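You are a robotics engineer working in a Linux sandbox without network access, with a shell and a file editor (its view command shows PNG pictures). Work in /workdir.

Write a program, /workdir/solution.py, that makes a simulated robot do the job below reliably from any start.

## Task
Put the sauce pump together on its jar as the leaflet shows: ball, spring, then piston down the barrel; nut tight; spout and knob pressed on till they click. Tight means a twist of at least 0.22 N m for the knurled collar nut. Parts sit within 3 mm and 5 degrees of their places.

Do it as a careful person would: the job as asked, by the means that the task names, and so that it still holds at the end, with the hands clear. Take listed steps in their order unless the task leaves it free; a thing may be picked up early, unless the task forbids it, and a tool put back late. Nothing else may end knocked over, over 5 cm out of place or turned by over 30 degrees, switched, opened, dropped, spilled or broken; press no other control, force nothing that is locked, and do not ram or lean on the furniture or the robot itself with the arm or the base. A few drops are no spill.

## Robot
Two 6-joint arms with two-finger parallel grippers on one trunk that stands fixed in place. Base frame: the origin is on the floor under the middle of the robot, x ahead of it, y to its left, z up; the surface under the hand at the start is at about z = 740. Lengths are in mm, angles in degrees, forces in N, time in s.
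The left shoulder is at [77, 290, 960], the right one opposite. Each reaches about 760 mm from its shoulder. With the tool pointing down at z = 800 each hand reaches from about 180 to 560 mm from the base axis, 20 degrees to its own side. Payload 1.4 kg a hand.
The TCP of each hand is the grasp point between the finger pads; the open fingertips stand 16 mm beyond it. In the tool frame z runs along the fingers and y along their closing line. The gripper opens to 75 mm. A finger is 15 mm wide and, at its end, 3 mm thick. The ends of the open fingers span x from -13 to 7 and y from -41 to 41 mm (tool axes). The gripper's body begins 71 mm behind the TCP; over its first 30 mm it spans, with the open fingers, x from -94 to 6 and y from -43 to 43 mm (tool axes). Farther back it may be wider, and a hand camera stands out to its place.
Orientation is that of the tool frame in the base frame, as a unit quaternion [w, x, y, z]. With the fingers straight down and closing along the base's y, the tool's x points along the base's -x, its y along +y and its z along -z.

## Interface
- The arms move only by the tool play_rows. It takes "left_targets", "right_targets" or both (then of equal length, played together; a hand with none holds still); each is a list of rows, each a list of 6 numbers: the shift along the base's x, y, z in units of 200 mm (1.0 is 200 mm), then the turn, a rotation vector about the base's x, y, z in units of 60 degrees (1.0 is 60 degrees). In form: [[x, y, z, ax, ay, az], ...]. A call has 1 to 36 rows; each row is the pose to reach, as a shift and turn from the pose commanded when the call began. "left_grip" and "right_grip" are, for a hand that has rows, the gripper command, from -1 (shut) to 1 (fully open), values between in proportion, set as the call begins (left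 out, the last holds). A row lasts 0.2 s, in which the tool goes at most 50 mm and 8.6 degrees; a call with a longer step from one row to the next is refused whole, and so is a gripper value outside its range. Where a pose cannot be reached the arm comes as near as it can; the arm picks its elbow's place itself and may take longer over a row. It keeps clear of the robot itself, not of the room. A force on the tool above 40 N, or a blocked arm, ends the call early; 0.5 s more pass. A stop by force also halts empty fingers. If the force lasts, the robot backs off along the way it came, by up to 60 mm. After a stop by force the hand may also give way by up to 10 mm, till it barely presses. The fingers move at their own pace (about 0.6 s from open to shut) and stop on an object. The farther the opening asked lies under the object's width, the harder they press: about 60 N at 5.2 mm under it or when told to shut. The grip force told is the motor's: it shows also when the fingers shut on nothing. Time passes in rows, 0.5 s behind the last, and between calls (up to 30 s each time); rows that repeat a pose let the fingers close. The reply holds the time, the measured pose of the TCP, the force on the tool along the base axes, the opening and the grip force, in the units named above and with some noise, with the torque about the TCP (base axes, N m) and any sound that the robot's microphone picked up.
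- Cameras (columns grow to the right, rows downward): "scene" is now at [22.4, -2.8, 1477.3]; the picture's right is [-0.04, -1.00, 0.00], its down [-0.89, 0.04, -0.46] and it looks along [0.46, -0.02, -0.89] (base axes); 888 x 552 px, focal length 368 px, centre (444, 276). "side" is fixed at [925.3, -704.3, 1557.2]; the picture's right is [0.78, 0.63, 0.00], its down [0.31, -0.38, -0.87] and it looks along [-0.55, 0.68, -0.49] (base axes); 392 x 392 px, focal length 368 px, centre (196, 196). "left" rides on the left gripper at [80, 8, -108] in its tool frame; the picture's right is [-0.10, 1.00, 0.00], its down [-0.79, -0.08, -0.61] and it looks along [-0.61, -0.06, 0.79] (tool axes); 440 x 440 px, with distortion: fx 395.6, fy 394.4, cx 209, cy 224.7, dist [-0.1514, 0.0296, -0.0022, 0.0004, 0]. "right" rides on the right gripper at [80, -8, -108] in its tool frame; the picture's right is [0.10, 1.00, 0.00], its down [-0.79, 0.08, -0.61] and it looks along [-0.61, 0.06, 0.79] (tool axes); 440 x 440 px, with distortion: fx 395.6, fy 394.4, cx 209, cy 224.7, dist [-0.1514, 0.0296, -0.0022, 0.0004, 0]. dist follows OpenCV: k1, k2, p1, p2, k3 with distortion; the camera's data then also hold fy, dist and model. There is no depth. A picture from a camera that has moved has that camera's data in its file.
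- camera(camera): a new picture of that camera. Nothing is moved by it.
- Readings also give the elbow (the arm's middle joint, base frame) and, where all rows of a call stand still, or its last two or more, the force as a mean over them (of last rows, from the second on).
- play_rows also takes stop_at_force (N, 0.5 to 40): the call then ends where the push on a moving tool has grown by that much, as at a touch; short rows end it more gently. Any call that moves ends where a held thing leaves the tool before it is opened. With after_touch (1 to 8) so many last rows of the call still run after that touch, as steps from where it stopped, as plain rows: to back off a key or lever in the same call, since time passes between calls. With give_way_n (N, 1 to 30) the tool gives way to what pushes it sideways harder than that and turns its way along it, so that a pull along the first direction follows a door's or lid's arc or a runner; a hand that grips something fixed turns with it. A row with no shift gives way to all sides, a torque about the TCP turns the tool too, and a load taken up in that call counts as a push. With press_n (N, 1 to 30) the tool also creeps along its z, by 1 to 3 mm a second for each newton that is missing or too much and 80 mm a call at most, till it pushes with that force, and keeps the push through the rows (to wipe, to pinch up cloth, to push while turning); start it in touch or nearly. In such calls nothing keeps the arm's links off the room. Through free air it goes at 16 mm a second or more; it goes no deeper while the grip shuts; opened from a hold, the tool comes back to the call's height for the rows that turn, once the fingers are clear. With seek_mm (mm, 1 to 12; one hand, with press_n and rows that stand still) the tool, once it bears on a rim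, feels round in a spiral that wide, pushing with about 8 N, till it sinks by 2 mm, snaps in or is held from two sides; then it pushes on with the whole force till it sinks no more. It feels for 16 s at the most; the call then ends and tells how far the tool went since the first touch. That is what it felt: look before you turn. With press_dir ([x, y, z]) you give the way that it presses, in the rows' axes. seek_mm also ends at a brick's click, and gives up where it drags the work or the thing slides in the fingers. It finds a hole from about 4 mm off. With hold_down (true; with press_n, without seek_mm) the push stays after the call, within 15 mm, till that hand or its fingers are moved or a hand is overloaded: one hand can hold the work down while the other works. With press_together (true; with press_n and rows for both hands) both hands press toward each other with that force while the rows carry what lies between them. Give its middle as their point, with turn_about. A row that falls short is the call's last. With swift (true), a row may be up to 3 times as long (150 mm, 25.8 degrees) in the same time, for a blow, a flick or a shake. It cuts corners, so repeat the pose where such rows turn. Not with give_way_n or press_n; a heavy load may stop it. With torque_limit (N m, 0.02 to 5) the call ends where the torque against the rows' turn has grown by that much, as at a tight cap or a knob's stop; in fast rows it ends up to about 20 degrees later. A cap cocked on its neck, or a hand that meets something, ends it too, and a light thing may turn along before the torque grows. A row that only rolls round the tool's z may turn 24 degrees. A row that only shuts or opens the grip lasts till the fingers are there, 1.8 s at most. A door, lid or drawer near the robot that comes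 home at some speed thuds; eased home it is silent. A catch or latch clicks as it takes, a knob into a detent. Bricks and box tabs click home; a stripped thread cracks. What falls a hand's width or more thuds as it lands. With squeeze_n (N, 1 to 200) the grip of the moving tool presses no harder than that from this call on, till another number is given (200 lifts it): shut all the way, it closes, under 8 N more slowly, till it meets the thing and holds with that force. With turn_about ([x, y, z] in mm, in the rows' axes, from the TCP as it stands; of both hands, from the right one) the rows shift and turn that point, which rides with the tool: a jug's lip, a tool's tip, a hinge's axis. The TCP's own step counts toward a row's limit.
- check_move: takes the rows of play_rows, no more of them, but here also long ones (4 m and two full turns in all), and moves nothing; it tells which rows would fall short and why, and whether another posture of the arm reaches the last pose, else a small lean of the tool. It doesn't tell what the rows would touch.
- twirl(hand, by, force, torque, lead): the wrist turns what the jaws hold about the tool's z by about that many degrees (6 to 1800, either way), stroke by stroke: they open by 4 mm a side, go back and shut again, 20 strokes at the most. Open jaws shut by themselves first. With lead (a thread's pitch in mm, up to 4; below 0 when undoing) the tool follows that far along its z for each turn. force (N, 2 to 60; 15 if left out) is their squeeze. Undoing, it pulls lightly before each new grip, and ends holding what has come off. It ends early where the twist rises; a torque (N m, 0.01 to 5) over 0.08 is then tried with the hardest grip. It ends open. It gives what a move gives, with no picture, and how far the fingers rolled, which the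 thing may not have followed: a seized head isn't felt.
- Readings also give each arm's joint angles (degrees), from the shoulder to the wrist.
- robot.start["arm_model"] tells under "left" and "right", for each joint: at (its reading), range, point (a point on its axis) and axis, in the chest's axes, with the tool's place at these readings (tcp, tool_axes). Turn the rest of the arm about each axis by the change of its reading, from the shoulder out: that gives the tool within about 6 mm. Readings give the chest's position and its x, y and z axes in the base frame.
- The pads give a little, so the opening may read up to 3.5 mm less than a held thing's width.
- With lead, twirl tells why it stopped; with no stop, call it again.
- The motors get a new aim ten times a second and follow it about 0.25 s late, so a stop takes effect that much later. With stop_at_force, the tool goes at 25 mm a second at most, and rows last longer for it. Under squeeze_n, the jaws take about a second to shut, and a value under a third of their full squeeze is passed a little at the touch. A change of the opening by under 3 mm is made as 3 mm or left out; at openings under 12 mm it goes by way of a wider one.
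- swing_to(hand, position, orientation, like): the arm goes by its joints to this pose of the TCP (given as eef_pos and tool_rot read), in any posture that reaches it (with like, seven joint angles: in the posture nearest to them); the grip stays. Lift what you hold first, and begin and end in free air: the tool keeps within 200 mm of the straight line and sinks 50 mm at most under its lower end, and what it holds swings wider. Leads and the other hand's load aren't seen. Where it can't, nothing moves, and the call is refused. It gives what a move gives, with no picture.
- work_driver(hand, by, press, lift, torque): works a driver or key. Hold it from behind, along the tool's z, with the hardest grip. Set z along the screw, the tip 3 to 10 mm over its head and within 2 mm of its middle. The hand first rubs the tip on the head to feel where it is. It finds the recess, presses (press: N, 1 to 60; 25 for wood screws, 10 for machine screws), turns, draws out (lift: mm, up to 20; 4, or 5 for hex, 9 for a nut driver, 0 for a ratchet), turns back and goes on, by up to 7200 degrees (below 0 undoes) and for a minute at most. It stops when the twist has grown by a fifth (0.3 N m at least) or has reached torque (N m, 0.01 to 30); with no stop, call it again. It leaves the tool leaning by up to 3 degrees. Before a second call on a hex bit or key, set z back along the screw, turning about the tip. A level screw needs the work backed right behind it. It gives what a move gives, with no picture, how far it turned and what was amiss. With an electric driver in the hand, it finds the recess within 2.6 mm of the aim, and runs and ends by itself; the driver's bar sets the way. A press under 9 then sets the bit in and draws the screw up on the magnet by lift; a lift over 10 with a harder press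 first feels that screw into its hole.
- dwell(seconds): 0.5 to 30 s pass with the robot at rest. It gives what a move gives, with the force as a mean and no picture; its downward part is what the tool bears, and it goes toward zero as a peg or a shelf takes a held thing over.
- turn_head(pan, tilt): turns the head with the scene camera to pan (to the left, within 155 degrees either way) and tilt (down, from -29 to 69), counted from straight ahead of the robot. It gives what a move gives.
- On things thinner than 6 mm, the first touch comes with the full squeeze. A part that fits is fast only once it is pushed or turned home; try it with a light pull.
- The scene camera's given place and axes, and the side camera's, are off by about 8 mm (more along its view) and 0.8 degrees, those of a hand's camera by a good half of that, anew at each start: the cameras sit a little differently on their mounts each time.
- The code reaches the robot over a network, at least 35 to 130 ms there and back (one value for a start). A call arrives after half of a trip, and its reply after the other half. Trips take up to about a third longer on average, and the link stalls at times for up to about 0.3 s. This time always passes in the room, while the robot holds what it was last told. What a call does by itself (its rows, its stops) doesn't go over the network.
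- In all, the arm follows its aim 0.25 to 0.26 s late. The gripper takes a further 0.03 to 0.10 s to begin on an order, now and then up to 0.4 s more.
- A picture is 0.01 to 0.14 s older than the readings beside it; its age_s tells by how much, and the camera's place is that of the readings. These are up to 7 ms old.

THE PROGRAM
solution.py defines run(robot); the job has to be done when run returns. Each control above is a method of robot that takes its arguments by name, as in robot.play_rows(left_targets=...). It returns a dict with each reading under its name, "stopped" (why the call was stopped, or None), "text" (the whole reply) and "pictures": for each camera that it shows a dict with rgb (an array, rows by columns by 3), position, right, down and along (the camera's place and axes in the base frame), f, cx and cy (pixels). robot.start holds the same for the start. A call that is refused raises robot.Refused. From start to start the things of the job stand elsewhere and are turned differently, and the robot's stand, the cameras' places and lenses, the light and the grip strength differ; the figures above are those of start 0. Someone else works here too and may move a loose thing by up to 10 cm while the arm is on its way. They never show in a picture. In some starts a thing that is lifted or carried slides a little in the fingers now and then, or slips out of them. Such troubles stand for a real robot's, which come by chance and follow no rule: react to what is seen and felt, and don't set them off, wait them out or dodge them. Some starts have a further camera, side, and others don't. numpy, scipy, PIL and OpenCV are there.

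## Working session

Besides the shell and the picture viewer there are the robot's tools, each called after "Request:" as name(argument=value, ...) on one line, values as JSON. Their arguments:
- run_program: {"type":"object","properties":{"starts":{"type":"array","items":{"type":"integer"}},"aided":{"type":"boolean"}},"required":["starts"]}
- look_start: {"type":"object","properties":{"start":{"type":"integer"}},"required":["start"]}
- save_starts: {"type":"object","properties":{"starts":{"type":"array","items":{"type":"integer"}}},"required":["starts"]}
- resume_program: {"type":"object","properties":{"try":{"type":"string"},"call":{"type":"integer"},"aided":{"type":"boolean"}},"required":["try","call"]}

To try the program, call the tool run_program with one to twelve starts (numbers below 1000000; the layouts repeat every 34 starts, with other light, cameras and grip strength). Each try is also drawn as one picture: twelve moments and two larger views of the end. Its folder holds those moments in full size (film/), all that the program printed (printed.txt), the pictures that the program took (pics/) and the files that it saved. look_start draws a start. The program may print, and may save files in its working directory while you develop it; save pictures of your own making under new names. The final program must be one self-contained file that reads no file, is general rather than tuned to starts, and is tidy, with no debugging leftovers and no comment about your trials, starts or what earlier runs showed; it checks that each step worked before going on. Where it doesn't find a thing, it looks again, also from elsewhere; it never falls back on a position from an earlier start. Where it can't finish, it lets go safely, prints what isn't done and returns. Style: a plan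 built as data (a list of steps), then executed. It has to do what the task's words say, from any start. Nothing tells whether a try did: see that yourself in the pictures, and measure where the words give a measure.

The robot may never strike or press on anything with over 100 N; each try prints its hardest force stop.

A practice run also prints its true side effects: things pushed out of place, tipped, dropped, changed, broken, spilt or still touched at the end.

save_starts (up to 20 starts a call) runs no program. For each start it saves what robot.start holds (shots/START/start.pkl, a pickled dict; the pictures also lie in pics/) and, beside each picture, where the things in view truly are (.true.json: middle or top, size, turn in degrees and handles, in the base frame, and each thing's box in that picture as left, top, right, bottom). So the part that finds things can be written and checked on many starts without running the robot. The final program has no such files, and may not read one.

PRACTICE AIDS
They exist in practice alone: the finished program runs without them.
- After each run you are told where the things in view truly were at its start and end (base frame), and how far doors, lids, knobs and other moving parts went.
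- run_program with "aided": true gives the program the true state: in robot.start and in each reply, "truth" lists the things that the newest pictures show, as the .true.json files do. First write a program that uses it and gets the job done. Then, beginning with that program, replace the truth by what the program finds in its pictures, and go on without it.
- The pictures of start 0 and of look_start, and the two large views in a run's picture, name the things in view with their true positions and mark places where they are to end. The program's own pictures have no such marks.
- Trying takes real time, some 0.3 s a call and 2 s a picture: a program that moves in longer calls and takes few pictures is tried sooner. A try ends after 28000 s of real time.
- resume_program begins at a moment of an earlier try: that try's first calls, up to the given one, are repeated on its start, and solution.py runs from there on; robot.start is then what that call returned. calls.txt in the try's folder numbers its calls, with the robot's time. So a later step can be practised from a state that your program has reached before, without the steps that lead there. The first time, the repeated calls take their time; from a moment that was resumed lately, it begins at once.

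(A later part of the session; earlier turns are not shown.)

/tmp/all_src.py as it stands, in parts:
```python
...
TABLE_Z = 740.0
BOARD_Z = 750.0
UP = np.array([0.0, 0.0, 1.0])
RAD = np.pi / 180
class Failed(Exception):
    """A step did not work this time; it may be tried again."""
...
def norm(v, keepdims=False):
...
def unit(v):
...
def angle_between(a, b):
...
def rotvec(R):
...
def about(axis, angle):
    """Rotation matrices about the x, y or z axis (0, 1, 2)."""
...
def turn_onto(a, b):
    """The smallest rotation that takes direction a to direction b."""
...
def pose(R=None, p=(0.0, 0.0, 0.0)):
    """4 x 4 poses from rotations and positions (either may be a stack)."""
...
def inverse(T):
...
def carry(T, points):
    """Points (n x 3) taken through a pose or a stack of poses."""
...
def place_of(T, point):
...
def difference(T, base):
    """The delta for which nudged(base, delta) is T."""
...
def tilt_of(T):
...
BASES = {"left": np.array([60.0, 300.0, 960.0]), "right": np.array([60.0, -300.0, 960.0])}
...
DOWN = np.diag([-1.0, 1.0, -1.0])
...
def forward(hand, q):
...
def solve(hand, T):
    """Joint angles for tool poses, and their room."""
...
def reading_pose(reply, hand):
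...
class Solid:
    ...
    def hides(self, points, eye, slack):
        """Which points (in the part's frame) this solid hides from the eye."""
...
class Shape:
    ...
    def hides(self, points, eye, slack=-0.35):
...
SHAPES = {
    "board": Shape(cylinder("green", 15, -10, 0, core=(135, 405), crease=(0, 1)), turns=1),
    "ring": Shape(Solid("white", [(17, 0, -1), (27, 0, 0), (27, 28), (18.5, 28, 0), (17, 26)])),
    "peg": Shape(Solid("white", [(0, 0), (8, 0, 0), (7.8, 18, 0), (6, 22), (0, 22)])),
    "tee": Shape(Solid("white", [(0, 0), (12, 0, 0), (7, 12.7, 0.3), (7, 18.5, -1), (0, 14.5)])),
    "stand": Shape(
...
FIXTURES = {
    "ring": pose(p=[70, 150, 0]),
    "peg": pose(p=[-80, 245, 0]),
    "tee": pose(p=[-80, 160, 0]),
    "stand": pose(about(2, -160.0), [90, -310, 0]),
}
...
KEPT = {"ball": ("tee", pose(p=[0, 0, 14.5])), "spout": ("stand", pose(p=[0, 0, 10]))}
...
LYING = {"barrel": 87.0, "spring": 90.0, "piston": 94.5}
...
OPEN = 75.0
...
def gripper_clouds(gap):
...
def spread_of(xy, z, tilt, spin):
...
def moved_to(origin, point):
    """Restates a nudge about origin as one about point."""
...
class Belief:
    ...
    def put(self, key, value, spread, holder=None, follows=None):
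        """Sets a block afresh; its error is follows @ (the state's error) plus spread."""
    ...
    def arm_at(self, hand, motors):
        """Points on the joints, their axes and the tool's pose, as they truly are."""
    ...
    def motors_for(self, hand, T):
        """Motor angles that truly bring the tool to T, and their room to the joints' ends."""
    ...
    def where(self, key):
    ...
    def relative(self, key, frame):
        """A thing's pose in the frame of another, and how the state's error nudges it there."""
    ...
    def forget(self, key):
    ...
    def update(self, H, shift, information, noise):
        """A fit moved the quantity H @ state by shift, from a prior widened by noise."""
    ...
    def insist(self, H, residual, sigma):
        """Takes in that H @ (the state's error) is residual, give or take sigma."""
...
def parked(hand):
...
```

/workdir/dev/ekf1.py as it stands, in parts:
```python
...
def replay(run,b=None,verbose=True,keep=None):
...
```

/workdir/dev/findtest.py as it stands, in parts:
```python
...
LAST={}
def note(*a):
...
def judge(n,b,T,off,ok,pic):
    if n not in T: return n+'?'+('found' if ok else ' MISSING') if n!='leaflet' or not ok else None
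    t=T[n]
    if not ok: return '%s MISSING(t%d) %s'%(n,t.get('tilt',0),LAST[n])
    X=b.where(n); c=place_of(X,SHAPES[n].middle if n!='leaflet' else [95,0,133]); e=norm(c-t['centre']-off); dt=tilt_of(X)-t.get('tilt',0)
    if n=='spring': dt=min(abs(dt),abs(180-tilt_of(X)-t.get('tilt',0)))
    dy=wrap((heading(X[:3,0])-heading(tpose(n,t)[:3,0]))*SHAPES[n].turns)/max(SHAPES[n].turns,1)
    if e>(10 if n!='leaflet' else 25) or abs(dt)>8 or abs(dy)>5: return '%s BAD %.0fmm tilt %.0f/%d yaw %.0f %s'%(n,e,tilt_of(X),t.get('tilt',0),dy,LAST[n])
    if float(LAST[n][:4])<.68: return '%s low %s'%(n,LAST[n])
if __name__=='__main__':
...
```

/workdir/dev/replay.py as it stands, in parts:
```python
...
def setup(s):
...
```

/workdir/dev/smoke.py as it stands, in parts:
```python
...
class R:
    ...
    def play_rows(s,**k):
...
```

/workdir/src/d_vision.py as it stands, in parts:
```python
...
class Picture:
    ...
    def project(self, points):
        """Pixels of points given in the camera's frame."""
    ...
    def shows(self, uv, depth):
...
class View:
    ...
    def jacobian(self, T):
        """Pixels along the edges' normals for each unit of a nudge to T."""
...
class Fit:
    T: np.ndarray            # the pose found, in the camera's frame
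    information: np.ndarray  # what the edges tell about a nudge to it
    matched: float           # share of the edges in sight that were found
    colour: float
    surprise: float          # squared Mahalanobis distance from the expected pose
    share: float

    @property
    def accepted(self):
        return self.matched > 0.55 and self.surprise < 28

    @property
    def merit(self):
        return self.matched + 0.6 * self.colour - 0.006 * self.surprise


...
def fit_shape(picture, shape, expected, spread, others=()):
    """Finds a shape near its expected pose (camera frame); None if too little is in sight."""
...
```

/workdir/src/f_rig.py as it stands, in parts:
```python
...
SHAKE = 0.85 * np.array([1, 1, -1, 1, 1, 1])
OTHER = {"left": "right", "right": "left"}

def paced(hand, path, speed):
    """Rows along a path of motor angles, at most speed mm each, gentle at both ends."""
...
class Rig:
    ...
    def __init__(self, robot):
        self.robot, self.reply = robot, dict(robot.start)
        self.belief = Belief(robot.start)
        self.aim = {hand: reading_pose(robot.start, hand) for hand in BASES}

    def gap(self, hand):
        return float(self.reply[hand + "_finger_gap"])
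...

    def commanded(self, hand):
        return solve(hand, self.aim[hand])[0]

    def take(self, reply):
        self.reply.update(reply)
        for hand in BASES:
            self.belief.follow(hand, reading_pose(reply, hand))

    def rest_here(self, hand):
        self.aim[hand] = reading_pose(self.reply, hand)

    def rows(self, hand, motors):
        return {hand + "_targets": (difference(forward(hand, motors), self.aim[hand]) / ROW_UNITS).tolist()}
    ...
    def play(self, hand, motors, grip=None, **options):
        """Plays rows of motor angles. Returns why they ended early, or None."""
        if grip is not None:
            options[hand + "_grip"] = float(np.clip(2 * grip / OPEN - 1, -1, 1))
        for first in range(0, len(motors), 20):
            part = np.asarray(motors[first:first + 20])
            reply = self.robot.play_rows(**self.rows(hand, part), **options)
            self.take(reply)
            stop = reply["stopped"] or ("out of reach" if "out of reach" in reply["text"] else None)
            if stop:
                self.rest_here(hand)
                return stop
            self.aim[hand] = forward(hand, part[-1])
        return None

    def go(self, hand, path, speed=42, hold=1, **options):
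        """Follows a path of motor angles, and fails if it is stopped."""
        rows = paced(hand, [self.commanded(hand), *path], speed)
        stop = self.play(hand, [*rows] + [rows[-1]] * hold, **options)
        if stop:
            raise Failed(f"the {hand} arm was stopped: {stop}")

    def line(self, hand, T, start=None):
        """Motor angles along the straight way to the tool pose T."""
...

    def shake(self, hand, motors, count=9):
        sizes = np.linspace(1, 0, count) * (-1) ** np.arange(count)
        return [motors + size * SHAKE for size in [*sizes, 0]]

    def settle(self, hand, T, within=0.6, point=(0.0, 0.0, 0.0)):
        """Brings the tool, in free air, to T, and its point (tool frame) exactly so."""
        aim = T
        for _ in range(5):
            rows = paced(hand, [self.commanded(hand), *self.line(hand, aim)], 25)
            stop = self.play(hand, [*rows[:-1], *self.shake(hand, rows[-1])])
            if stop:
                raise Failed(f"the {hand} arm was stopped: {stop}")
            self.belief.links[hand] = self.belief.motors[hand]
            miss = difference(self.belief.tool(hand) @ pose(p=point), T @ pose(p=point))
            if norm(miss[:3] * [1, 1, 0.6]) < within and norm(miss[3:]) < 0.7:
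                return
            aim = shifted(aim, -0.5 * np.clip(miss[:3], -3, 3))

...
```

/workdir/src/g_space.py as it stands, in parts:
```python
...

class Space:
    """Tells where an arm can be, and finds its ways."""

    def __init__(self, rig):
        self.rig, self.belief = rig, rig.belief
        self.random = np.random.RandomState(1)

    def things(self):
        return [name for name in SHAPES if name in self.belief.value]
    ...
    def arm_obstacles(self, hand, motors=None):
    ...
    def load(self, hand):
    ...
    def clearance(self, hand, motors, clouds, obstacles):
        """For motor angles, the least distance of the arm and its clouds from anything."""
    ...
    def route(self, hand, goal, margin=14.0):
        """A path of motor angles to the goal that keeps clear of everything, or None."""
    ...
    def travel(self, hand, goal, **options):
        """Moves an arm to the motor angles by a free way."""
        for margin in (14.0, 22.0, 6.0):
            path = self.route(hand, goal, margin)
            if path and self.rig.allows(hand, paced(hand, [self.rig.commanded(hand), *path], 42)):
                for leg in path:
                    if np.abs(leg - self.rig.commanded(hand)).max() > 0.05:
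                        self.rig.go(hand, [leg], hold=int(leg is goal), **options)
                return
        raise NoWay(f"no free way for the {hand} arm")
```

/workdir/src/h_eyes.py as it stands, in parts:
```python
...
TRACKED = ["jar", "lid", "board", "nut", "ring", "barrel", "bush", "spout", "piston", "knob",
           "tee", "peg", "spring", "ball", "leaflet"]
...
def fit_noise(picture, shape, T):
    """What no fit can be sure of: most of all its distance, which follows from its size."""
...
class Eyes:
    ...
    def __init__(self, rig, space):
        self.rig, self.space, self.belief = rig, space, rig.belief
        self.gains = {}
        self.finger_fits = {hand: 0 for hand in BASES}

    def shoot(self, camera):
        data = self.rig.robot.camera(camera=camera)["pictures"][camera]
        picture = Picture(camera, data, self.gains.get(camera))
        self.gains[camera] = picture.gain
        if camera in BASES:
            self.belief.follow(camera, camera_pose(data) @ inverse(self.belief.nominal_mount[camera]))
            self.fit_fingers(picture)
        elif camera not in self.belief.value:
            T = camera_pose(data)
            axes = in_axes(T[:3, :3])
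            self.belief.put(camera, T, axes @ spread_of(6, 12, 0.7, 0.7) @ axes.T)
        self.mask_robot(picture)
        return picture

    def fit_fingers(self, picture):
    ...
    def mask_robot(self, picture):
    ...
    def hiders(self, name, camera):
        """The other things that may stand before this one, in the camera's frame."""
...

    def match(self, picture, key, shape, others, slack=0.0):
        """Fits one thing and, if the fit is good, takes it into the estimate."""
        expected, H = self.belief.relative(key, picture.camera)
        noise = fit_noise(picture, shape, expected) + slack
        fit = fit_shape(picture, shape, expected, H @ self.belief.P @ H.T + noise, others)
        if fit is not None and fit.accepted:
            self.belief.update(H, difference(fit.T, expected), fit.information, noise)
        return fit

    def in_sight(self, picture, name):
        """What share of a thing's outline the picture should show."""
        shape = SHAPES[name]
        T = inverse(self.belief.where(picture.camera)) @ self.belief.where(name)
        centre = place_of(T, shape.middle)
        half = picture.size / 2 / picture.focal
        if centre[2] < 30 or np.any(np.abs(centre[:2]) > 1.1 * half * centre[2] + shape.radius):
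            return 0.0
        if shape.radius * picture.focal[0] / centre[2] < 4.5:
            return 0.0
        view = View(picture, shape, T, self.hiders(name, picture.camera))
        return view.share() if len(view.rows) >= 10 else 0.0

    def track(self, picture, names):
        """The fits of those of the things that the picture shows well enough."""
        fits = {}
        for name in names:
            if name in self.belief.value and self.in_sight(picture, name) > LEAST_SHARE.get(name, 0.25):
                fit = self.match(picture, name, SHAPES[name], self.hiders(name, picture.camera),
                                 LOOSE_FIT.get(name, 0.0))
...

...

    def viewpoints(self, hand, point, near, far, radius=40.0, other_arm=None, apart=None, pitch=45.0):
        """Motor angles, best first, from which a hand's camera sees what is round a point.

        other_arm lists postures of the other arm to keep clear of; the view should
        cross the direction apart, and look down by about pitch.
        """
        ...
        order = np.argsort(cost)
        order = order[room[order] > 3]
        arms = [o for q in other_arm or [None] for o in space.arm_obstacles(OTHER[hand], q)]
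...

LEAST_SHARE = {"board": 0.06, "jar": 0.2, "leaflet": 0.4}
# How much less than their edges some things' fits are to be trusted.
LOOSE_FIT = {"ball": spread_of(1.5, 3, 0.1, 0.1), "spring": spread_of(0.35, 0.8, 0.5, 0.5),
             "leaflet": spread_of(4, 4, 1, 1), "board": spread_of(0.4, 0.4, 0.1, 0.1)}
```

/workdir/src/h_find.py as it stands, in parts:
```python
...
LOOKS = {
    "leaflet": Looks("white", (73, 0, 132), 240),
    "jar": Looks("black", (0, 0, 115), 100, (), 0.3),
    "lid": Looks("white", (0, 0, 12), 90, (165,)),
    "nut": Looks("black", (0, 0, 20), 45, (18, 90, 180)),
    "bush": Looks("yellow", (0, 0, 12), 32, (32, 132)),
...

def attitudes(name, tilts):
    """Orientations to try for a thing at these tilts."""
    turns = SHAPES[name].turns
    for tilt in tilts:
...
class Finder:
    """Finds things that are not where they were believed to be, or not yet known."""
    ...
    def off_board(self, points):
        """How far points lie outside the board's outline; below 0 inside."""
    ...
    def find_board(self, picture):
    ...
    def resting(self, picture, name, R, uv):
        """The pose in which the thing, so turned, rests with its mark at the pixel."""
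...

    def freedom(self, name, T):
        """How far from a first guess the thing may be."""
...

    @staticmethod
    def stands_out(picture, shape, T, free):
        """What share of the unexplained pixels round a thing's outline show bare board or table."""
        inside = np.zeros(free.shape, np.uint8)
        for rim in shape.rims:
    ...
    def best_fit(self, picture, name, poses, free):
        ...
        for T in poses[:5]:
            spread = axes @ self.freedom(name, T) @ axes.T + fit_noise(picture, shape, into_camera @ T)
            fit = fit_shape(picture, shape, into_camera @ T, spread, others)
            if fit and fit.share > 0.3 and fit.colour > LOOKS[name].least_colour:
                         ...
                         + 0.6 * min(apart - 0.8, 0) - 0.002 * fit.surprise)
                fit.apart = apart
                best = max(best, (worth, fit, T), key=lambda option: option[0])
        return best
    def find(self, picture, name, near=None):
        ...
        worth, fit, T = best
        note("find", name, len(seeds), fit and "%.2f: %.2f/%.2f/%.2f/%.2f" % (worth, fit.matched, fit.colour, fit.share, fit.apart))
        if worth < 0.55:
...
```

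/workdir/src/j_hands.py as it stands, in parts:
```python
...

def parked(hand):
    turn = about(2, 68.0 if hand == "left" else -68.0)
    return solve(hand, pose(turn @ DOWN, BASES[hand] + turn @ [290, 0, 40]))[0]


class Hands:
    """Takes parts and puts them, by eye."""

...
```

View /workdir/v/a.png

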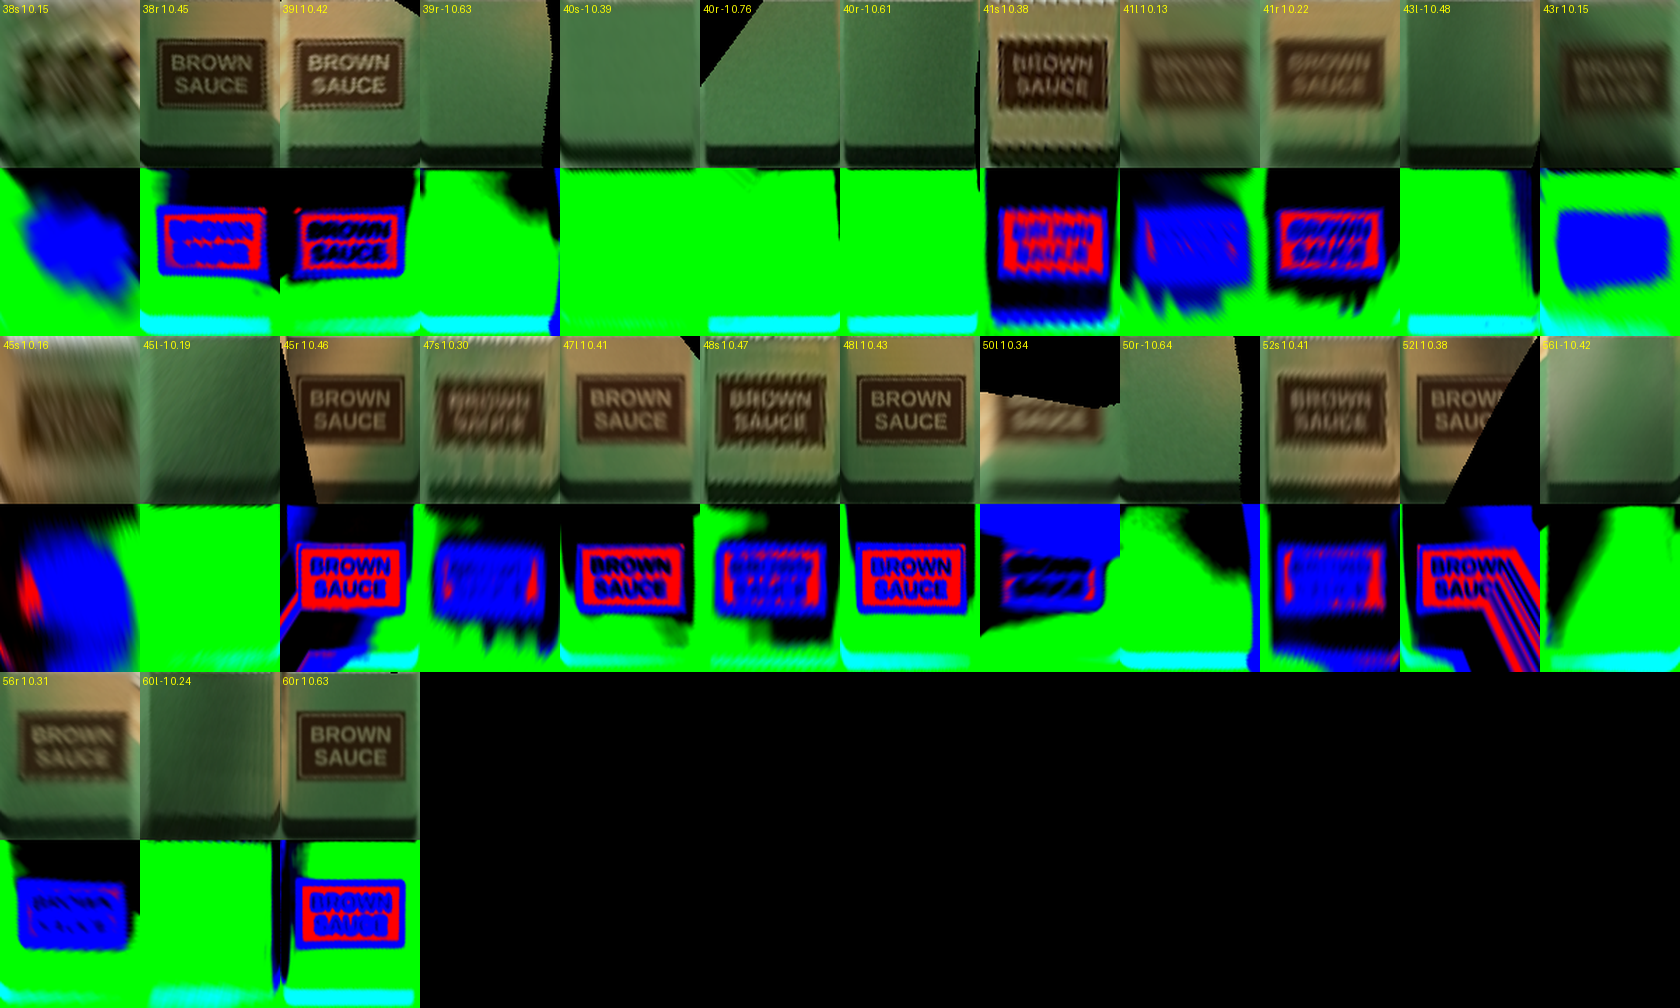

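```bash
cd /workdir
grep -hE "==|entry|down|gap|at grasp" runs/014_start2/log.txt runs/014_start12/log.txt | cut -c1-130; grep -hvE "pic " runs/019_start2/log.txt | cut -c1-230 | head -30
```

```text
[21] == lid left 0.43 lean 0.0 w 42.6 to jar
[30] at grasp lid [ 0.  -0.6  0.1  0.   0.2 -0.2]
[31] gap 42.9 57.8 None
[54] before entry [   0.3    0.5   13.6   -0.3   -0.5 -179.9] drop 0.0
[55] entry [  -0.9   -1.     1.5    0.6    1.4 -179.9] [-1.4  1.4 -1.5]
[58] == barrel left 1.43 lean 10.0 w 42 to lid
[65] at grasp barrel [ 0.2  0.2 -0.5  0.1  0.1 -0. ]
[66] gap 40.7 40.3 None
[95] before entry [  -0.3   -0.5  104.8    0.2    0.7 -144.1] drop 1.5
[96] entry [   0.7    0.1   93.2   -0.6   -1.1 -144.1] [ 0.1 -0.5 -0.7]
[97] down [   0.8   -0.3    0.7   -0.1    0.1 -144.1] [ 1.4 -0.6  2.3]
[101] == ball left 0.25 lean 0.0 w 15 to barrel
[110] at grasp ball [-0.  -0.2 -0.1 -0.1  0.1 -0.3]
[111] gap 14.1 7.6 None
[140] before entry [  1.4   0.3 111.5  -0.7  -0.6  47.7] drop 107.0
[141] entry [  0.7   0.2 108.8   0.   -0.1  47.8] [-1.6  0.9  0.5]
[145] == spring left 0.14 lean 10.0 w 23 to barrel
[152] at grasp spring [ 0.   0.6  0.1  0.   0.  -0.2]
[153] gap 22.0 16.7 None
[181] before entry [ 0.7  0.7 91.2 -0.7 -0.4 24. ] drop 44.0
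[182] entry [-0.2  0.4 79.   1.1  0.7 24. ] [-0.7  0.9 -0.2]
[183] down [-0.1  0.4 41.1  0.1 -0.  24. ] [-0.7 -0.4  1. ]
[187] == piston left 0.13 lean 10.0 w 12 to barrel
[197] at grasp piston [-0.4  0.4 -0.7  0.2  0.1 -0.3]
[198] gap 10.6 42.1 None
[217] before entry [ 0.3  0.4 26.9 -0.7 -0.5 84. ] drop 0.0
[218] entry [-1.3 -0.2 14.2  1.3  0.7 84. ] [-1.7  0.6 -1. ]
[219] down [ 0.5 -0.3 -0.4 -0.1 -0.  83.9] [ 1.5 -0.3  3.4]
[223] == bush left 1.55 lean 10.0 w 21 to barrel
[231] at grasp bush [ 0.   0.3  1.   0.1 -0.1 -0.1]
[232] gap 19.8 39.1 None
[240] before entry [-0.1  0.  75.7 -0.7 -0.7 71.7] drop 0.0
[241] entry [ 0.4  0.5 63.3  1.2  0.6 71.7] [-1.   0.1  0. ]
[242] down [ 0.3  0.1 -0.1  0.1 -0.  71.7] [-1.9  2.1  1.1]
[245] == nut left 0.4 lean 20.0 w 55.8 to lid
[256] at grasp nut [-0.6 -0.3 -0.5 -0.1 -0.1 -0.1]
[257] gap 54.7 37.5 None
[269] before entry [  0.3   0.2  82.2   0.3   0.6 -48.2] drop 0.0
[270] entry [  0.4  -0.5  69.3  -0.5  -1.6 -47.9] [-3.1  2.1 -2.1]
[271] down [  0.6  -0.2   0.7   0.   -0.1 -47.9] [0.4 0.  2.8]
[22] == lid left 1.03 lean 20.0 w 42.6 to jar
[32] at grasp lid [-0.4 -0.2 -0.6 -0.   0.2  0. ]
[33] gap 42.5 53.1 None
[50] before entry [ -1.    0.1  12.5  -0.6   0.4 179.9] drop 0.0
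[51] entry [  0.5  -0.1   2.3  -1.5   0.5 179.9] [0.3 0.1 0. ]
[55] == barrel left 2.11 lean 28.0 w 42 to lid
[64] at grasp barrel [ 0.3 -0.4 -0.1  0.1  0.2 -0.1]
[65] gap 40.8 41.7 None
[94] before entry [  0.2  -0.3 105.2  -0.1  -0.   12. ] drop 3.0
[95] entry [-0.4 -0.1 97.   0.8 -0.2 12. ] [ 0.   0.4 -0.1]
[96] down [-0.8  0.9 -0.2  0.3 -0.2 12.1] [-0.3 -0.4  0.7]
[100] == ball left 1.05 lean 20.0 w 15 to barrel
[110] at grasp ball [ 0.   0.3 -0.2 -0.1  0.2 -0. ]
[111] gap 14.0 6.2 None
[126] before entry [  0.4  -0.6 112.5  -0.5   0.8  -0.4] drop 105.5
[127] entry [  0.1  -0.3 107.    0.1   0.5  -0.4] [-2.2  1.2 -0.7]
[274] == spout right 0.67 lean 28.0 w 26 to piston
[281] at grasp spout [-0.5  0.4  0.8  0.3 -0.1 -0.1]
[282] gap 24.7 58.2 None
[284] in hand [-1.6  0.1  1.4  0.7  0.3 -0.5] 24.7
[294] miss [ 3.7 -1.2  5.3 -0.6  0.7 -0.6] [ 0.3  3.8 24.3 -0.2  0.3 -0.5]
[301] miss [ 0.8 -1.   1.5 -0.3  0.   0. ] [ 1.   0.9 20.4  0.3 -0.2  0. ]
[308] miss [-0.3 -0.7  0.2  0.   0.1  0. ] [ 1.1 -0.2 19.2  0.6 -0.   0. ]
[313] before entry [-0.5  0.1 20.   0.5 -0.   0. ] drop 0.0
[314] entry [ 0.1  0.1  7.3 -0.8  0.2  0. ] [0.7 3.  1.2]
[315] down [-0.7  0.4 -1.4 -0.1  0.1  0. ] [0.6 2.  1.7]
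[317] 4 [ 0.7  0.4 -2.6 -0.2  0.  -0.1] [-1.9 -0.6  3.2] tau [-0.7  1.5  0.8 -0.1 -0.2  0.1] lag [0.  1.2 0.9 1.8 0.  0.1] [('spout', [950.0, 993.0]), ('piston', [882.0, 969.0])]
[319] 8 [ 1.7  0.2 -3.6 -0.5  0.1 -0. ] [-1.3 -2.   5.8] tau [-0.1  2.8  1.5 -0.  -0.  -0. ] lag [ 0.   2.5  1.7  3.5 -0.  -0.1] [('spout', [951.0, 993.0]), ('piston', [882.0, 969.0])]
[321] 12 [ 2.1 -0.8 -4.7 -0.6  0.3  0.1] [-0.5 -1.1  9.7] tau [ 0.   4.5  3.   0.5 -0.   0. ] lag [ 0.1  3.8  2.5  5.4 -0.3 -0.1] [('spout', [950.0, 992.0]), ('piston', [882.0, 969.0])]
[322] REPLY play_rows None heard: snap
[323] 16 [ 4.  -1.4 -7.3 -1.2  0.5  0.2] [-0.9 -1.5 13. ] tau [-0.   6.   4.   0.7 -0.   0. ] lag [ 0.1  4.9  3.3  7.  -0.4 -0.1] [('spout', [950.0, 991.0]), ('piston', [882.0, 969.0])]
[325] 20 [ 4.6 -1.6 -8.1 -1.3  0.5  0.2] [-2.  -1.  17.2] tau [-0.6  7.9  5.3  0.9 -0.3  0. ] lag [ 0.   6.3  4.   8.9 -0.4  0. ] [('spout', [950.0, 991.0]), ('piston', [882.0, 969.0])]
[327] 24 [  6.2  -2.  -10.9  -1.8   0.7   0.2] [ 0.3  0.7 21.9] tau [-0.  10.   7.4  1.9 -0.1  0. ] lag [ 0.   7.4  4.7 10.7 -0.4  0. ] [('spout', [950.0, 991.0]), ('piston', [882.0, 969.0])]
[329] 28 [  6.5  -2.5 -16.   -2.6   1.    0.2] [-0.9 -0.7 23.3] tau [-0.2 10.8  7.5  1.6 -0.1  0. ] lag [ 0.   7.8  6.1 12.1 -0.5  0.1] [('spout', [950.0, 991.0]), ('piston', [882.0, 969.0])]
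[331] 32 [  7.   -3.4 -17.2  -2.7   1.    0.2] [ 0.   1.8 26.8] tau [-0.4 12.3  9.2  2.5 -0.2  0. ] lag [-0.1  9.2  6.7 14.1 -0.5  0.2] [('spout', [950.0, 991.0]), ('piston', [882.0, 969.0])]
[334] back [ 1.3 -0.6 -3.  -0.4  0.1 -0. ] [-0.6 -2.  -2.1] 24.7 [('spout', [950.0, 992.0]), ('piston', [882.0, 969.0])]
[338] TRUTH spout [284.0, 78.0, 971.0] [950.0, 992.0] yaw -16.0 tilt 1 belief [285.2  82.6 971. ] 950.97 -17.1 1.52
[338] TRUTH piston [296.0, 119.0, 926.0] [882.0, 969.0] yaw 128.0 tilt 1 belief [296.1 119.8 926.1] 882.63 103.73 0.04
[342] == knob left 1.5 lean 10.0 w 35.8 to spout
[354] at grasp knob [-0.4  0.2 -0.9  0.   0.2 -0. ]
[355] gap 35.0 58.0 None
[357] in hand [-0.9 -0.   0.3 -0.   0.7 -0. ] 35.0
[367] miss [-0.1  0.7 11.2  0.3  0.2 -0.1] [ -0.4  -1.2  25.2  -0.1  -0.7 131.9]
[374] miss [ 0.2  2.  -1.6 -0.5  0.7 -0.6] [ -2.1  -1.1  12.4  -1.   -0.4 131.3]
[378] miss [ 0.2  0.2 -0.1 -0.2  0.2 -0.3] [ -0.4  -0.5  13.9  -0.6  -0.8 131.7]
[378] before entry [ -0.4  -0.5  13.9  -0.6  -0.8 131.7] drop 0.0
```

```bash
cd /workdir && python3 - <<'E'
def sub(f,a,b,n=1):
    s=open(f).read(); assert a in s,(f,a); open(f,'w').write(s.replace(a,b,n))
# ---- rig
sub('src/f_rig.py','''        self.aim = {hand: reading_pose(robot.start, hand) for hand in BASES}
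''','''        self.aim = {hand: reading_pose(robot.start, hand) for hand in BASES}
        self.sounds = []
''')
sub('src/f_rig.py','''        self.reply.update(reply)
''','''        self.reply.update(reply)
        self.sounds += [line for line in reply["text"].splitlines() if "heard" in line]
''')
sub('src/f_rig.py','''    def commanded(self, hand):''','''    def twist(self, hand):
        return float(self.reply[hand + "_moment"][2])

    def squeeze(self, hand):
        return float(self.reply[hand + "_finger_force"])

    def commanded(self, hand):''')
sub('src/f_rig.py','''        """Plays rows of motor angles. Returns why they ended early, or None."""''','''        """Plays rows of motor angles, and fails if they are stopped."""''')
sub('src/f_rig.py','''            reply = self.robot.play_rows(**self.rows(hand, part), **options)
''','''            try:
                reply = self.robot.play_rows(**self.rows(hand, part), **options)
            except self.robot.Refused as refusal:
                raise Failed(f"a move of the {hand} arm was refused: {refusal}") from None
''')
sub('src/f_rig.py','''                return stop
            self.aim[hand] = forward(hand, part[-1])
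        return None
''','''                raise Failed(f"the {hand} arm was stopped: {stop}")
            self.aim[hand] = forward(hand, part[-1])
''')
sub('src/f_rig.py','''        """Follows a path of motor angles, and fails if it is stopped."""
        rows = paced(hand, [self.commanded(hand), *path], speed)
        stop = self.play(hand, [*rows] + [rows[-1]] * hold, **options)
        if stop:
            raise Failed(f"the {hand} arm was stopped: {stop}")
''','''        """Follows a path of motor angles."""
        rows = paced(hand, [self.commanded(hand), *path], speed)
        self.play(hand, [*rows] + [rows[-1]] * hold, **options)
''')
sub('src/f_rig.py','''    def shake(self, hand, motors, count=9):
        sizes = np.linspace(1, 0, count) * (-1) ** np.arange(count)
        return [motors + size * SHAKE for size in [*sizes, 0]]
''','''    @staticmethod
    def shake(motors, size=1.0):
        return [motors + share * SHAKE for share in [*np.linspace(size, 0, 9) * (-1) ** np.arange(9), 0]]
''')
sub('src/f_rig.py','''            stop = self.play(hand, [*rows[:-1], *self.shake(hand, rows[-1])])
            if stop:
                raise Failed(f"the {hand} arm was stopped: {stop}")
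            self.belief.links[hand] = self.belief.motors[hand]
''','''            self.play(hand, [*rows[:-1], *self.shake(rows[-1])])
            self.belief.links[hand] = self.belief.motors[hand]
            if hand in self.adrift:
                self.adrift.remove(hand)
                self.aim[hand] = reading_pose(self.reply, hand)
''')
sub('src/f_rig.py','''        self.sounds = []
''','''        self.adrift = set()  # hands whose command is only roughly known since a stop
        self.sounds = []
''')
sub('src/f_rig.py','''    def rest_here(self, hand):
        self.aim[hand] = reading_pose(self.reply, hand)

''','')
sub('src/f_rig.py','''                self.rest_here(hand)
''','''                self.aim[hand] = reading_pose(reply, hand)
                self.adrift.add(hand)
''')
s=open('src/f_rig.py').read()
s=s.rstrip('\n')+'''

    def pushing(self, hand, motors, point, force):
        """The motor angles that make the soft arm, held at these, press down at a point."""
        points, axes, _ = self.belief.arm_at(hand, motors)
        torques = np.cross(axes, (point - points) / 1000) @ (-force * UP)
        return motors + torques / JOINT_STIFFNESS / RAD


'''
s=s.replace('''OTHER = {''','''JOINT_STIFFNESS = np.array([80.0, 80, 80, 10, 10, 10])  # N m per radian
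OTHER = {''')
open('src/f_rig.py','w').write(s)
# ---- space
s=open('src/g_space.py').read()
s=s.replace('''class Space:''','''def parked(hand):
    """Motor angles that keep an arm beside the board and out of the head camera's view."""
    turn = about(2, 68.0 if hand == "left" else -68.0)
    return solve(hand, pose(turn @ DOWN, BASES[hand] + turn @ [290, 0, 40]))[0]


class Space:''')
s=s.rstrip('\n')+'''

    def travel_to_any(self, hand, goals):
        """Moves an arm to one of the first goals; tells whether it could."""
        for goal in itertools.islice(goals, 0, 16, 4):
            try:
                self.travel(hand, goal)
                return True
            except NoWay:
                continue
        return False

    def park(self, hand):
        try:
            self.travel(hand, parked(hand))
        except NoWay:
            self.travel(OTHER[hand], parked(OTHER[hand]))
            self.travel(hand, parked(hand))

    def reach(self, hand, tools):
        """Travels to the first tool pose, with the other arm out of the way of them all."""
        motors, other = self.belief.motors_for(hand, np.array(tools))[0], OTHER[hand]
        clouds = gripper_clouds(OPEN) + self.load(hand)
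        if (self.clearance(hand, motors, clouds, self.arm_obstacles(other)).min() < 24
                or self.route(hand, motors[0], 22.0) is None):
            self.park(other)
        try:
            self.travel(hand, motors[0])
        except NoWay:
            self.park(other)
            self.travel(hand, motors[0])


'''
s=s.replace('''        for margin in (14.0, 22.0, 6.0):''','''        if np.abs(goal - self.rig.commanded(hand)).max() < 0.05:
            return
        for margin in (14.0, 22.0, 6.0):''')
open('src/g_space.py','w').write(s)
# ---- vision / eyes
sub('src/d_vision.py','''    share: float

    @property
    def accepted(self):
        return self.matched > 0.55 and self.surprise < 28
''','''    share: float
    accepted: bool = False
''')
s=open('src/h_eyes.py').read()
s=s.replace('''        self.gains = {}
''','''        self.sure = set()  # the things that have been made sure of
        self.gains, self.picture = {}, None
''')
s=s.replace('''    def shoot(self, camera):''','''    def turn_head(self, pan, tilt):
        self.rig.take(self.rig.robot.turn_head(pan=pan, tilt=tilt))
        self.belief.forget("scene")

    def shoot(self, camera):''')
s=s.replace('''        self.mask_robot(picture)
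        return picture''','''        self.mask_robot(picture)
        self.picture = picture
        return picture''')
a=s.index("    def match("); b=s.index("    def in_sight(")
s=s[:a]+'''    def match(self, picture, key, shape, others, least=0.55):
        """Fits one thing and, if the fit is good, takes it into the estimate."""
        expected, H = self.belief.relative(key, picture.camera)
        noise = fit_noise(picture, shape, expected) + LOOSE_FIT.get(key, 0.0)
        fit = fit_shape(picture, shape, expected, H @ self.belief.P @ H.T + noise, others)
        if fit is not None and fit.matched > least and fit.surprise < 28:
            self.belief.update(H, difference(fit.T, expected), fit.information, noise)
            fit.accepted = True
        return fit

'''+s[b:]
a=s.index("    def track("); b=s.index("    def viewpoints(")
s=s[:a]+'''    def track(self, picture, names, least=0.55):
        """The fits of those of the things that the picture shows well enough."""
        fits = {}
        for name in names:
            if name in self.belief.value and self.in_sight(picture, name) > LEAST_SHARE.get(name, 0.25):
                fit = self.match(picture, name, SHAPES[name], self.hiders(name, picture.camera), least)
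                if fit is not None:
                    fits[name] = fit
        return fits

    @staticmethod
    def sees(fits, name):
        return name in fits and fits[name].accepted

    def look(self, camera, without=None):
        """Takes a picture and matches the things made sure of."""
        return self.track(self.shoot(camera), [name for name in TRACKED if name in self.sure - {without}])

'''+s[b:]
s=s.replace('''apart=None, pitch=45.0):''','''apart=None, pitch=45.0,
                   floor=0.0):''')
s=s.replace('''cross the direction apart, and look down by about pitch.''','''cross the direction apart, and look down by about pitch; the tool stays above floor.''')
s=s.replace('''order = order[room[order] > 3]''','''order = order[(room[order] > 3) & (T[order, 2, 3] > floor)]''')
s=s.replace('''LEAST_SHARE = {"board": 0.06, "jar": 0.2, "leaflet": 0.4}''','''LEAST_SHARE = {"board": 0.06, "jar": 0.2, "leaflet": 0.4, "piston": 0.1, "barrel": 0.12, "lid": 0.2}''')
open('src/h_eyes.py','w').write(s)
# ---- finder
s=open('src/h_find.py').read()
a=s.index("    def freedom("); b=s.index("    @staticmethod\n    def stands_out")
s=s[:a]+'''    def doubtful(self, name, T):
        """Whether a thing at this pose may be leaning by more than one distant look tells."""
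        if tilt_of(T) % 180 > 1:
            return True
        return name in SQUAT and -7 < self.off_board(T[None, :3, 3])[0] < SHAPES[name].solids[0].reach + 5

    def freedom(self, name, T):
        """How far from a first guess the thing may be."""
        slack = 3 + SHAPES[name].size / 25
        if not self.doubtful(name, T):
            spread = spread_of(slack, 0.1, 0.05, 6)
        elif name in LYING and abs(tilt_of(T) - LYING[name]) < 12:
            spread = spread_of(slack, 2.5, 3.5, 10)
        else:
            spread = spread_of(slack, 2.5, 10, 10)
        if not SHAPES[name].turns:
            keep = np.eye(6) - np.pad(0.95 * np.outer(T[:3, 2], T[:3, 2]), (3, 0))
            spread = keep @ spread @ keep.T
        lever = moved_to(place_of(T, SHAPES[name].middle), T[:3, 3])
        return lever @ spread @ lever.T

'''+s[b:]
s=s.replace('''            spread = axes @ self.freedom(name, T) @ axes.T + fit_noise(picture, shape, into_camera @ T)
''','''            H = self.belief.jacobian(picture.camera, T[:3, 3])
            spread = axes @ (self.freedom(name, T) + H @ self.belief.P @ H.T) @ axes.T
            spread += fit_noise(picture, shape, into_camera @ T)
''')
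s=s.replace('''                fit.apart = apart
''','')
a=s.index("        note(\"find\"")
s=s[:a]+'''        note("find", name, len(seeds), fit and "%.2f: %.2f/%.2f/%.2f" % (worth, fit.matched, fit.colour, fit.share))
        if worth < 0.52:
            return False
        R = (self.belief.where(picture.camera) @ fit.T)[:3, :3]
        if not self.doubtful(name, T):
            R = turn_onto(R[:, 2], T[:3, 2]) @ R
        T = self.resting(picture, name, R, picture.project(place_of(fit.T, LOOKS[name].mark)))
        self.belief.put(name, T, self.freedom(name, T) + spread_of(8, 0, 0, 0))
        self.eyes.track(picture, [name])
        return True


'''
s=s.replace('''

def attitudes(''','''SQUAT = ("lid", "nut", "bush", "knob")  # these can stay leaning on the board's edge


def attitudes(''').replace("}\nSQUAT","}\nSQUAT")
open('src/h_find.py','w').write(s)
E
sed -n 14,32p src/h_find.py
cat > src/h_scout.py <<'E'
# ---------------------------------------------------------------- making sure

PARTS = ("lid", "nut", "bush", "knob", "piston", "barrel", "spout", "spring", "ball")
HEAD_POSES = [(0, 62), (18, 54), (-18, 54), (0, 44)]
OVER_ALL = 885.0  # a tool at this height passes over any part that stands on the board
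CONVINCING = {"ball": 0.55, "spring": 0.66}
LABEL = np.array(list(itertools.product([65], np.linspace(-32, 32, 12), np.linspace(48, 86, 8))))


class Scout:
    """Finds each thing and makes sure of it by a close look from another side."""

    def __init__(self, eyes):
        self.eyes, self.finder = eyes, Finder(eyes)
        self.belief, self.space = eyes.belief, eyes.space
        self.found_from = {}  # for things not yet made sure of: the camera and its place
        self.label = 0.0      # evidence that the label is on the jar's +x side

    def middle(self, name):
        return place_of(self.belief.where(name), SHAPES[name].middle)

    def find(self, picture, name, near=None):
        found = self.finder.find(picture, name, near)
        if found:
            self.eyes.sure.discard(name)
            self.found_from[name] = picture.camera, self.belief.where(picture.camera)[:3, 3]
        return found

    def overview(self):
        for hand in BASES:
            self.space.park(hand)
        self.eyes.look("scene")
        return self.eyes.picture

    def look_at(self, point, near, far, radius, hands=None, **wishes):
        """A hand camera's picture of a point, or None if no hand gets to see it."""
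        floor = 0.0 if self.eyes.sure.issuperset(PARTS) else OVER_ALL
        for hand in hands or sorted(BASES, key=lambda hand: norm(BASES[hand] - point)):
            if self.space.load(hand):
                continue
            self.space.park(OTHER[hand])
            goals = self.eyes.viewpoints(hand, point, near, far, radius, floor=floor, **wishes)
            if self.space.travel_to_any(hand, goals):
                self.eyes.look(hand)
                for name in list(self.found_from):
                    self.check(self.eyes.picture, name)
                return self.eyes.picture
        return None

    def check(self, picture, name):
        """Makes sure of a thing if this picture bears out the one it was found in."""
        camera, place = self.found_from[name]
        T, middle, eye = self.belief.where(name), self.middle(name), self.belief.where(picture.camera)[:3, 3]
        doubtful = self.belief.holder[name] is None and self.finder.doubtful(name, T)
        if (doubtful and camera == "scene") or angle_between(eye - middle, place - middle) < 22:
            return
        if norm(eye - middle) > 420 or self.eyes.in_sight(picture, name) < 0.55:
            return
        if self.eyes.sees(self.eyes.track(picture, [name], CONVINCING.get(name, 0.7)), name):
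            del self.found_from[name]
            self.eyes.sure.add(name)
            T = self.belief.where(name)
            if doubtful and tilt_of(T) < 4:
                floor = min(BOARD_Z, TABLE_Z, key=lambda z: abs(z - T[2, 3]))
                residual = [floor - T[2, 3], *rotvec(turn_onto(T[:3, 2], UP))[:2]]
                self.belief.insist(self.belief.jacobian(name, T[:3, 3])[2:5], residual, [0.6, 1.0, 1.0])
            note("sure", name, self.middle(name), tilt_of(self.belief.where(name)))

    def confirm(self, name):
        """Looks at a thing from close by until two views agree; forgets it if they do not."""
        misses = 0
        for _ in range(5):
            if name in self.eyes.sure or misses == 2:
                break
            point = self.middle(name)
            picture = self.look_at(point, 240, 380, SHAPES[name].radius, pitch=45 + 15 * misses,
                                   apart=point - self.found_from[name][1])
            if picture is None:
                break
            if name not in self.eyes.sure and not self.find(picture, name, (point, 100)):
                self.found_from[name] = self.found_from[name][0], self.belief.where(picture.camera)[:3, 3]
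                misses += 1
        if name not in self.eyes.sure:
            self.lose(name)
        return name in self.eyes.sure

    def lose(self, name):
        self.eyes.sure.discard(name)
        self.found_from.pop(name, None)
        self.belief.forget(name)

    def search_pictures(self, last):
        """The overview, then close pictures: first of the last known place and of what is hidden."""
        overview = self.overview()
        yield overview
        grid = itertools.product((-175, 0, 175), np.linspace(-450, 450, 7), [10])
        spots = carry(self.belief.where("board"), list(grid))
        eye = self.belief.where("scene")[:3, 3]
        jar = self.middle("jar")
        behind_jar = eye + (jar + 45 * UP - eye) * (BOARD_Z - eye[2]) / (jar[2] + 45 - eye[2])
        spots = sorted(spots, key=lambda spot: spot[0] if last is None else norm(spot - last))
        first = [] if last is None else [np.r_[last[:2], BOARD_Z + 15]]
        for spot in first + [behind_jar + 25 * UP] + spots:
            picture = self.look_at(spot, 300, 440, 40, pitch=60, apart=spot - eye)
            if picture is not None:
                yield picture

    def locate(self, name, last=None):
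        """Finds a thing anew."""
        if last is None and name in self.belief.value:
            last = self.middle(name)
        self.lose(name)
        for picture in self.search_pictures(last):
            if self.find(picture, name) and self.confirm(name):
                return
        raise Failed(f"the {name} was not found")

    def review(self, names):
        """Finds again those of the loose things that the overview no longer shows in their places."""
        fits = self.eyes.look("scene")
        for name in names:
            gone = name in fits and fits[name].share > 0.6 and fits[name].matched < 0.42
            if name not in self.eyes.sure or (gone and name != "ball"):
                self.locate(name)

    def read_label(self, picture):
        T = self.belief.relative("jar", picture.camera)[0]
        dark = np.maximum(picture.colours["black"], picture.colours["brown"])
        for side in (1, -1):
            points = carry(T, LABEL * [side, 1, 1])
            facing = side * T[:3, 0] @ unit(-points.mean(0))
            uv = picture.project(points)
            seen = picture.shows(uv, points[:, 2])
            for other, X in self.eyes.hiders("jar", picture.camera):
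                seen &= ~other.hides(carry(inverse(X), points), inverse(X)[:3, 3], 2)
            if facing > 0.18 and seen.mean() > 0.4:
                u, v = np.rint(uv[seen]).astype(int).T
                self.label += side * facing * seen.mean() * (dark[v, u].mean() - picture.ground[v, u].mean())

    def find_label(self):
        """Turns the estimate of the jar so that its x axis points through the label."""
        for side, hand in itertools.product((1, -1), BASES):
            if abs(self.label) < 0.25:
                jar = self.belief.where("jar")
                point = place_of(jar, LABEL.mean(0) * [side, 1, 1])
                picture = self.look_at(point, 240, 400, 30, [hand], pitch=35, apart=jar[:3, 1])
                if picture is not None:
                    self.read_label(picture)
        note("label", self.label)
        if abs(self.label) < 0.1:
            raise Failed("the jar's label was not seen")
        if self.label < 0:
            self.belief.value["jar"] = self.belief.value["jar"] @ pose(about(2, 180.0))
            self.label = -self.label

    def find_workplace(self):
        """The overview in which the board, the leaflet and the jar have been found."""
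        for hand in BASES:
            self.space.park(hand)
        for pan, tilt in HEAD_POSES:
            self.eyes.turn_head(pan, tilt)
            self.eyes.look("scene")
            picture = self.eyes.picture
            if "board" not in self.eyes.sure and self.finder.find_board(picture):
                self.eyes.sure.update(("board", *FIXTURES))
            for name in ("leaflet", "jar"):
                if "board" in self.eyes.sure and name not in self.eyes.sure and self.finder.find(picture, name):
                    self.eyes.sure.add(name)
            if self.eyes.sure.issuperset(("leaflet", "jar")):
                break
        if "jar" not in self.eyes.sure:
            raise Failed("the jar on its board was not found")
        return picture

    def survey(self):
        """Finds everything; the first close looks also tell how the arms are bent."""
        picture = self.find_workplace()
        self.read_label(picture)
        for name in sorted(PARTS, key=lambda name: name not in KEPT):
            if name in KEPT:
                self.belief.put(name, KEPT[name][1], spread_of(0.3, 0.3, 1, 2), KEPT[name][0])
                self.found_from[name] = "scene", self.belief.where("scene")[:3, 3]
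            else:
                self.find(picture, name)
        for hand, landmark in (("left", "ring"), ("right", "stand")):
            for name, pitch in (("jar", 40), (landmark, 60)):
                picture = self.look_at(self.middle(name), 260, 400, SHAPES[name].radius, [hand], pitch=pitch)
                if picture is not None:
                    self.read_label(picture)
        self.find_label()
        for name in sorted(self.found_from, key=lambda name: self.middle(name)[1]):
            self.confirm(name)
        for name in PARTS:
            if name not in self.eyes.sure:
                self.locate(name)


E
python3 - <<'E'
def sub(f,a,b,n=1):
    s=open(f).read(); assert a in s,(f,a); open(f,'w').write(s.replace(a,b,n))
sub('/workdir/dev/findtest.py',"if float(LAST[n][:4])<.68","if float(LAST[n][:4])<.62")
E
export OMP_NUM_THREADS=1 OPENBLAS_NUM_THREADS=1; (python3 dev/findtest.py 38 39 40 41 43 45 > /tmp/a.txt 2>&1 &  python3 dev/findtest.py 47 48 50 52 56 60 > /tmp/b.txt 2>&1; wait); cat /tmp/a.txt /tmp/b.txt
```

```text
    "leaflet": Looks("white", (73, 0, 132), 240),
    "jar": Looks("black", (0, 0, 115), 100, (), 0.3),
    "lid": Looks("white", (0, 0, 12), 90, (165,)),
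    "nut": Looks("black", (0, 0, 20), 45, (18, 90, 180)),
    "bush": Looks("yellow", (0, 0, 12), 32, (32, 132)),
    "knob": Looks("brown", (0, 0, 13), 28, (27, 90, 180), 0.3),
    "piston": Looks("blue", (0, 0, 8), 18, (LYING["piston"], 50, 72), 0.2),
    "barrel": Looks("white", (0, 0, 95), 40, (LYING["barrel"], 180), 0.2),
    "spout": Looks("white", (0, 0, 20), 22, (90,)),
    "spring": Looks("wire", (0, 0, 32), 24, (LYING["spring"],), 0.6),
    "ball": Looks("mirror", (0, 0, 7.5), 13),
}
SQUAT = ("lid", "nut", "bush", "knob")  # these can stay leaning on the board's edge


def attitudes(name, tilts):
    """Orientations to try for a thing at these tilts."""
    turns = SHAPES[name].turns
    for tilt in tilts:
38 15s board 0 7 1.1
39 16s board -1 -1 -0.1 | bush BAD 11mm tilt 120/32 yaw 0 0.58: 0.69/0.60/0.83
40 12s board 10 3 -0.1 | bush MISSING(t31) 0.35: 0.58/0.77/1.00
41 8s board -6 -6 -0.2 | spring BAD 4mm tilt 100/90 yaw 0 0.89: 0.90/0.98/1.00
43 9s board 1 1 0.2 | piston BAD 58mm tilt 96/0 yaw 0 0.78: 0.91/0.50/1.00
45 13s board -11 6 0.1 | barrel BAD 43mm tilt 180/87 yaw 0 0.76: 0.81/0.91/1.00
47 15s board -25 -2 -0.8 | piston BAD 45mm tilt 27/97 yaw 0 0.72: 0.85/0.58/1.00
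48 9s board -6 -3 0.3
50 9s board -1 13 0.3 | piston MISSING(t95) None | spring BAD 39mm tilt 95/0 yaw 0 0.82: 0.83/0.99/0.86
52 10s board -8 11 -0.5 | spring BAD 32mm tilt 0/90 yaw 0 0.89: 0.89/0.99/1.00
56 10s board 7 13 0.6 | bush BAD 3mm tilt 24/36 yaw 0 0.89: 0.90/0.99/1.00 | barrel BAD 9mm tilt 98/87 yaw 0 0.86: 0.88/0.95/1.00
60 10s board -8 -4 0.3 | bush BAD 11mm tilt 8/0 yaw 0 0.87: 0.88/0.99/1.00 | barrel BAD 15mm tilt 105/87 yaw 0 0.82: 0.88/0.93/1.00
```

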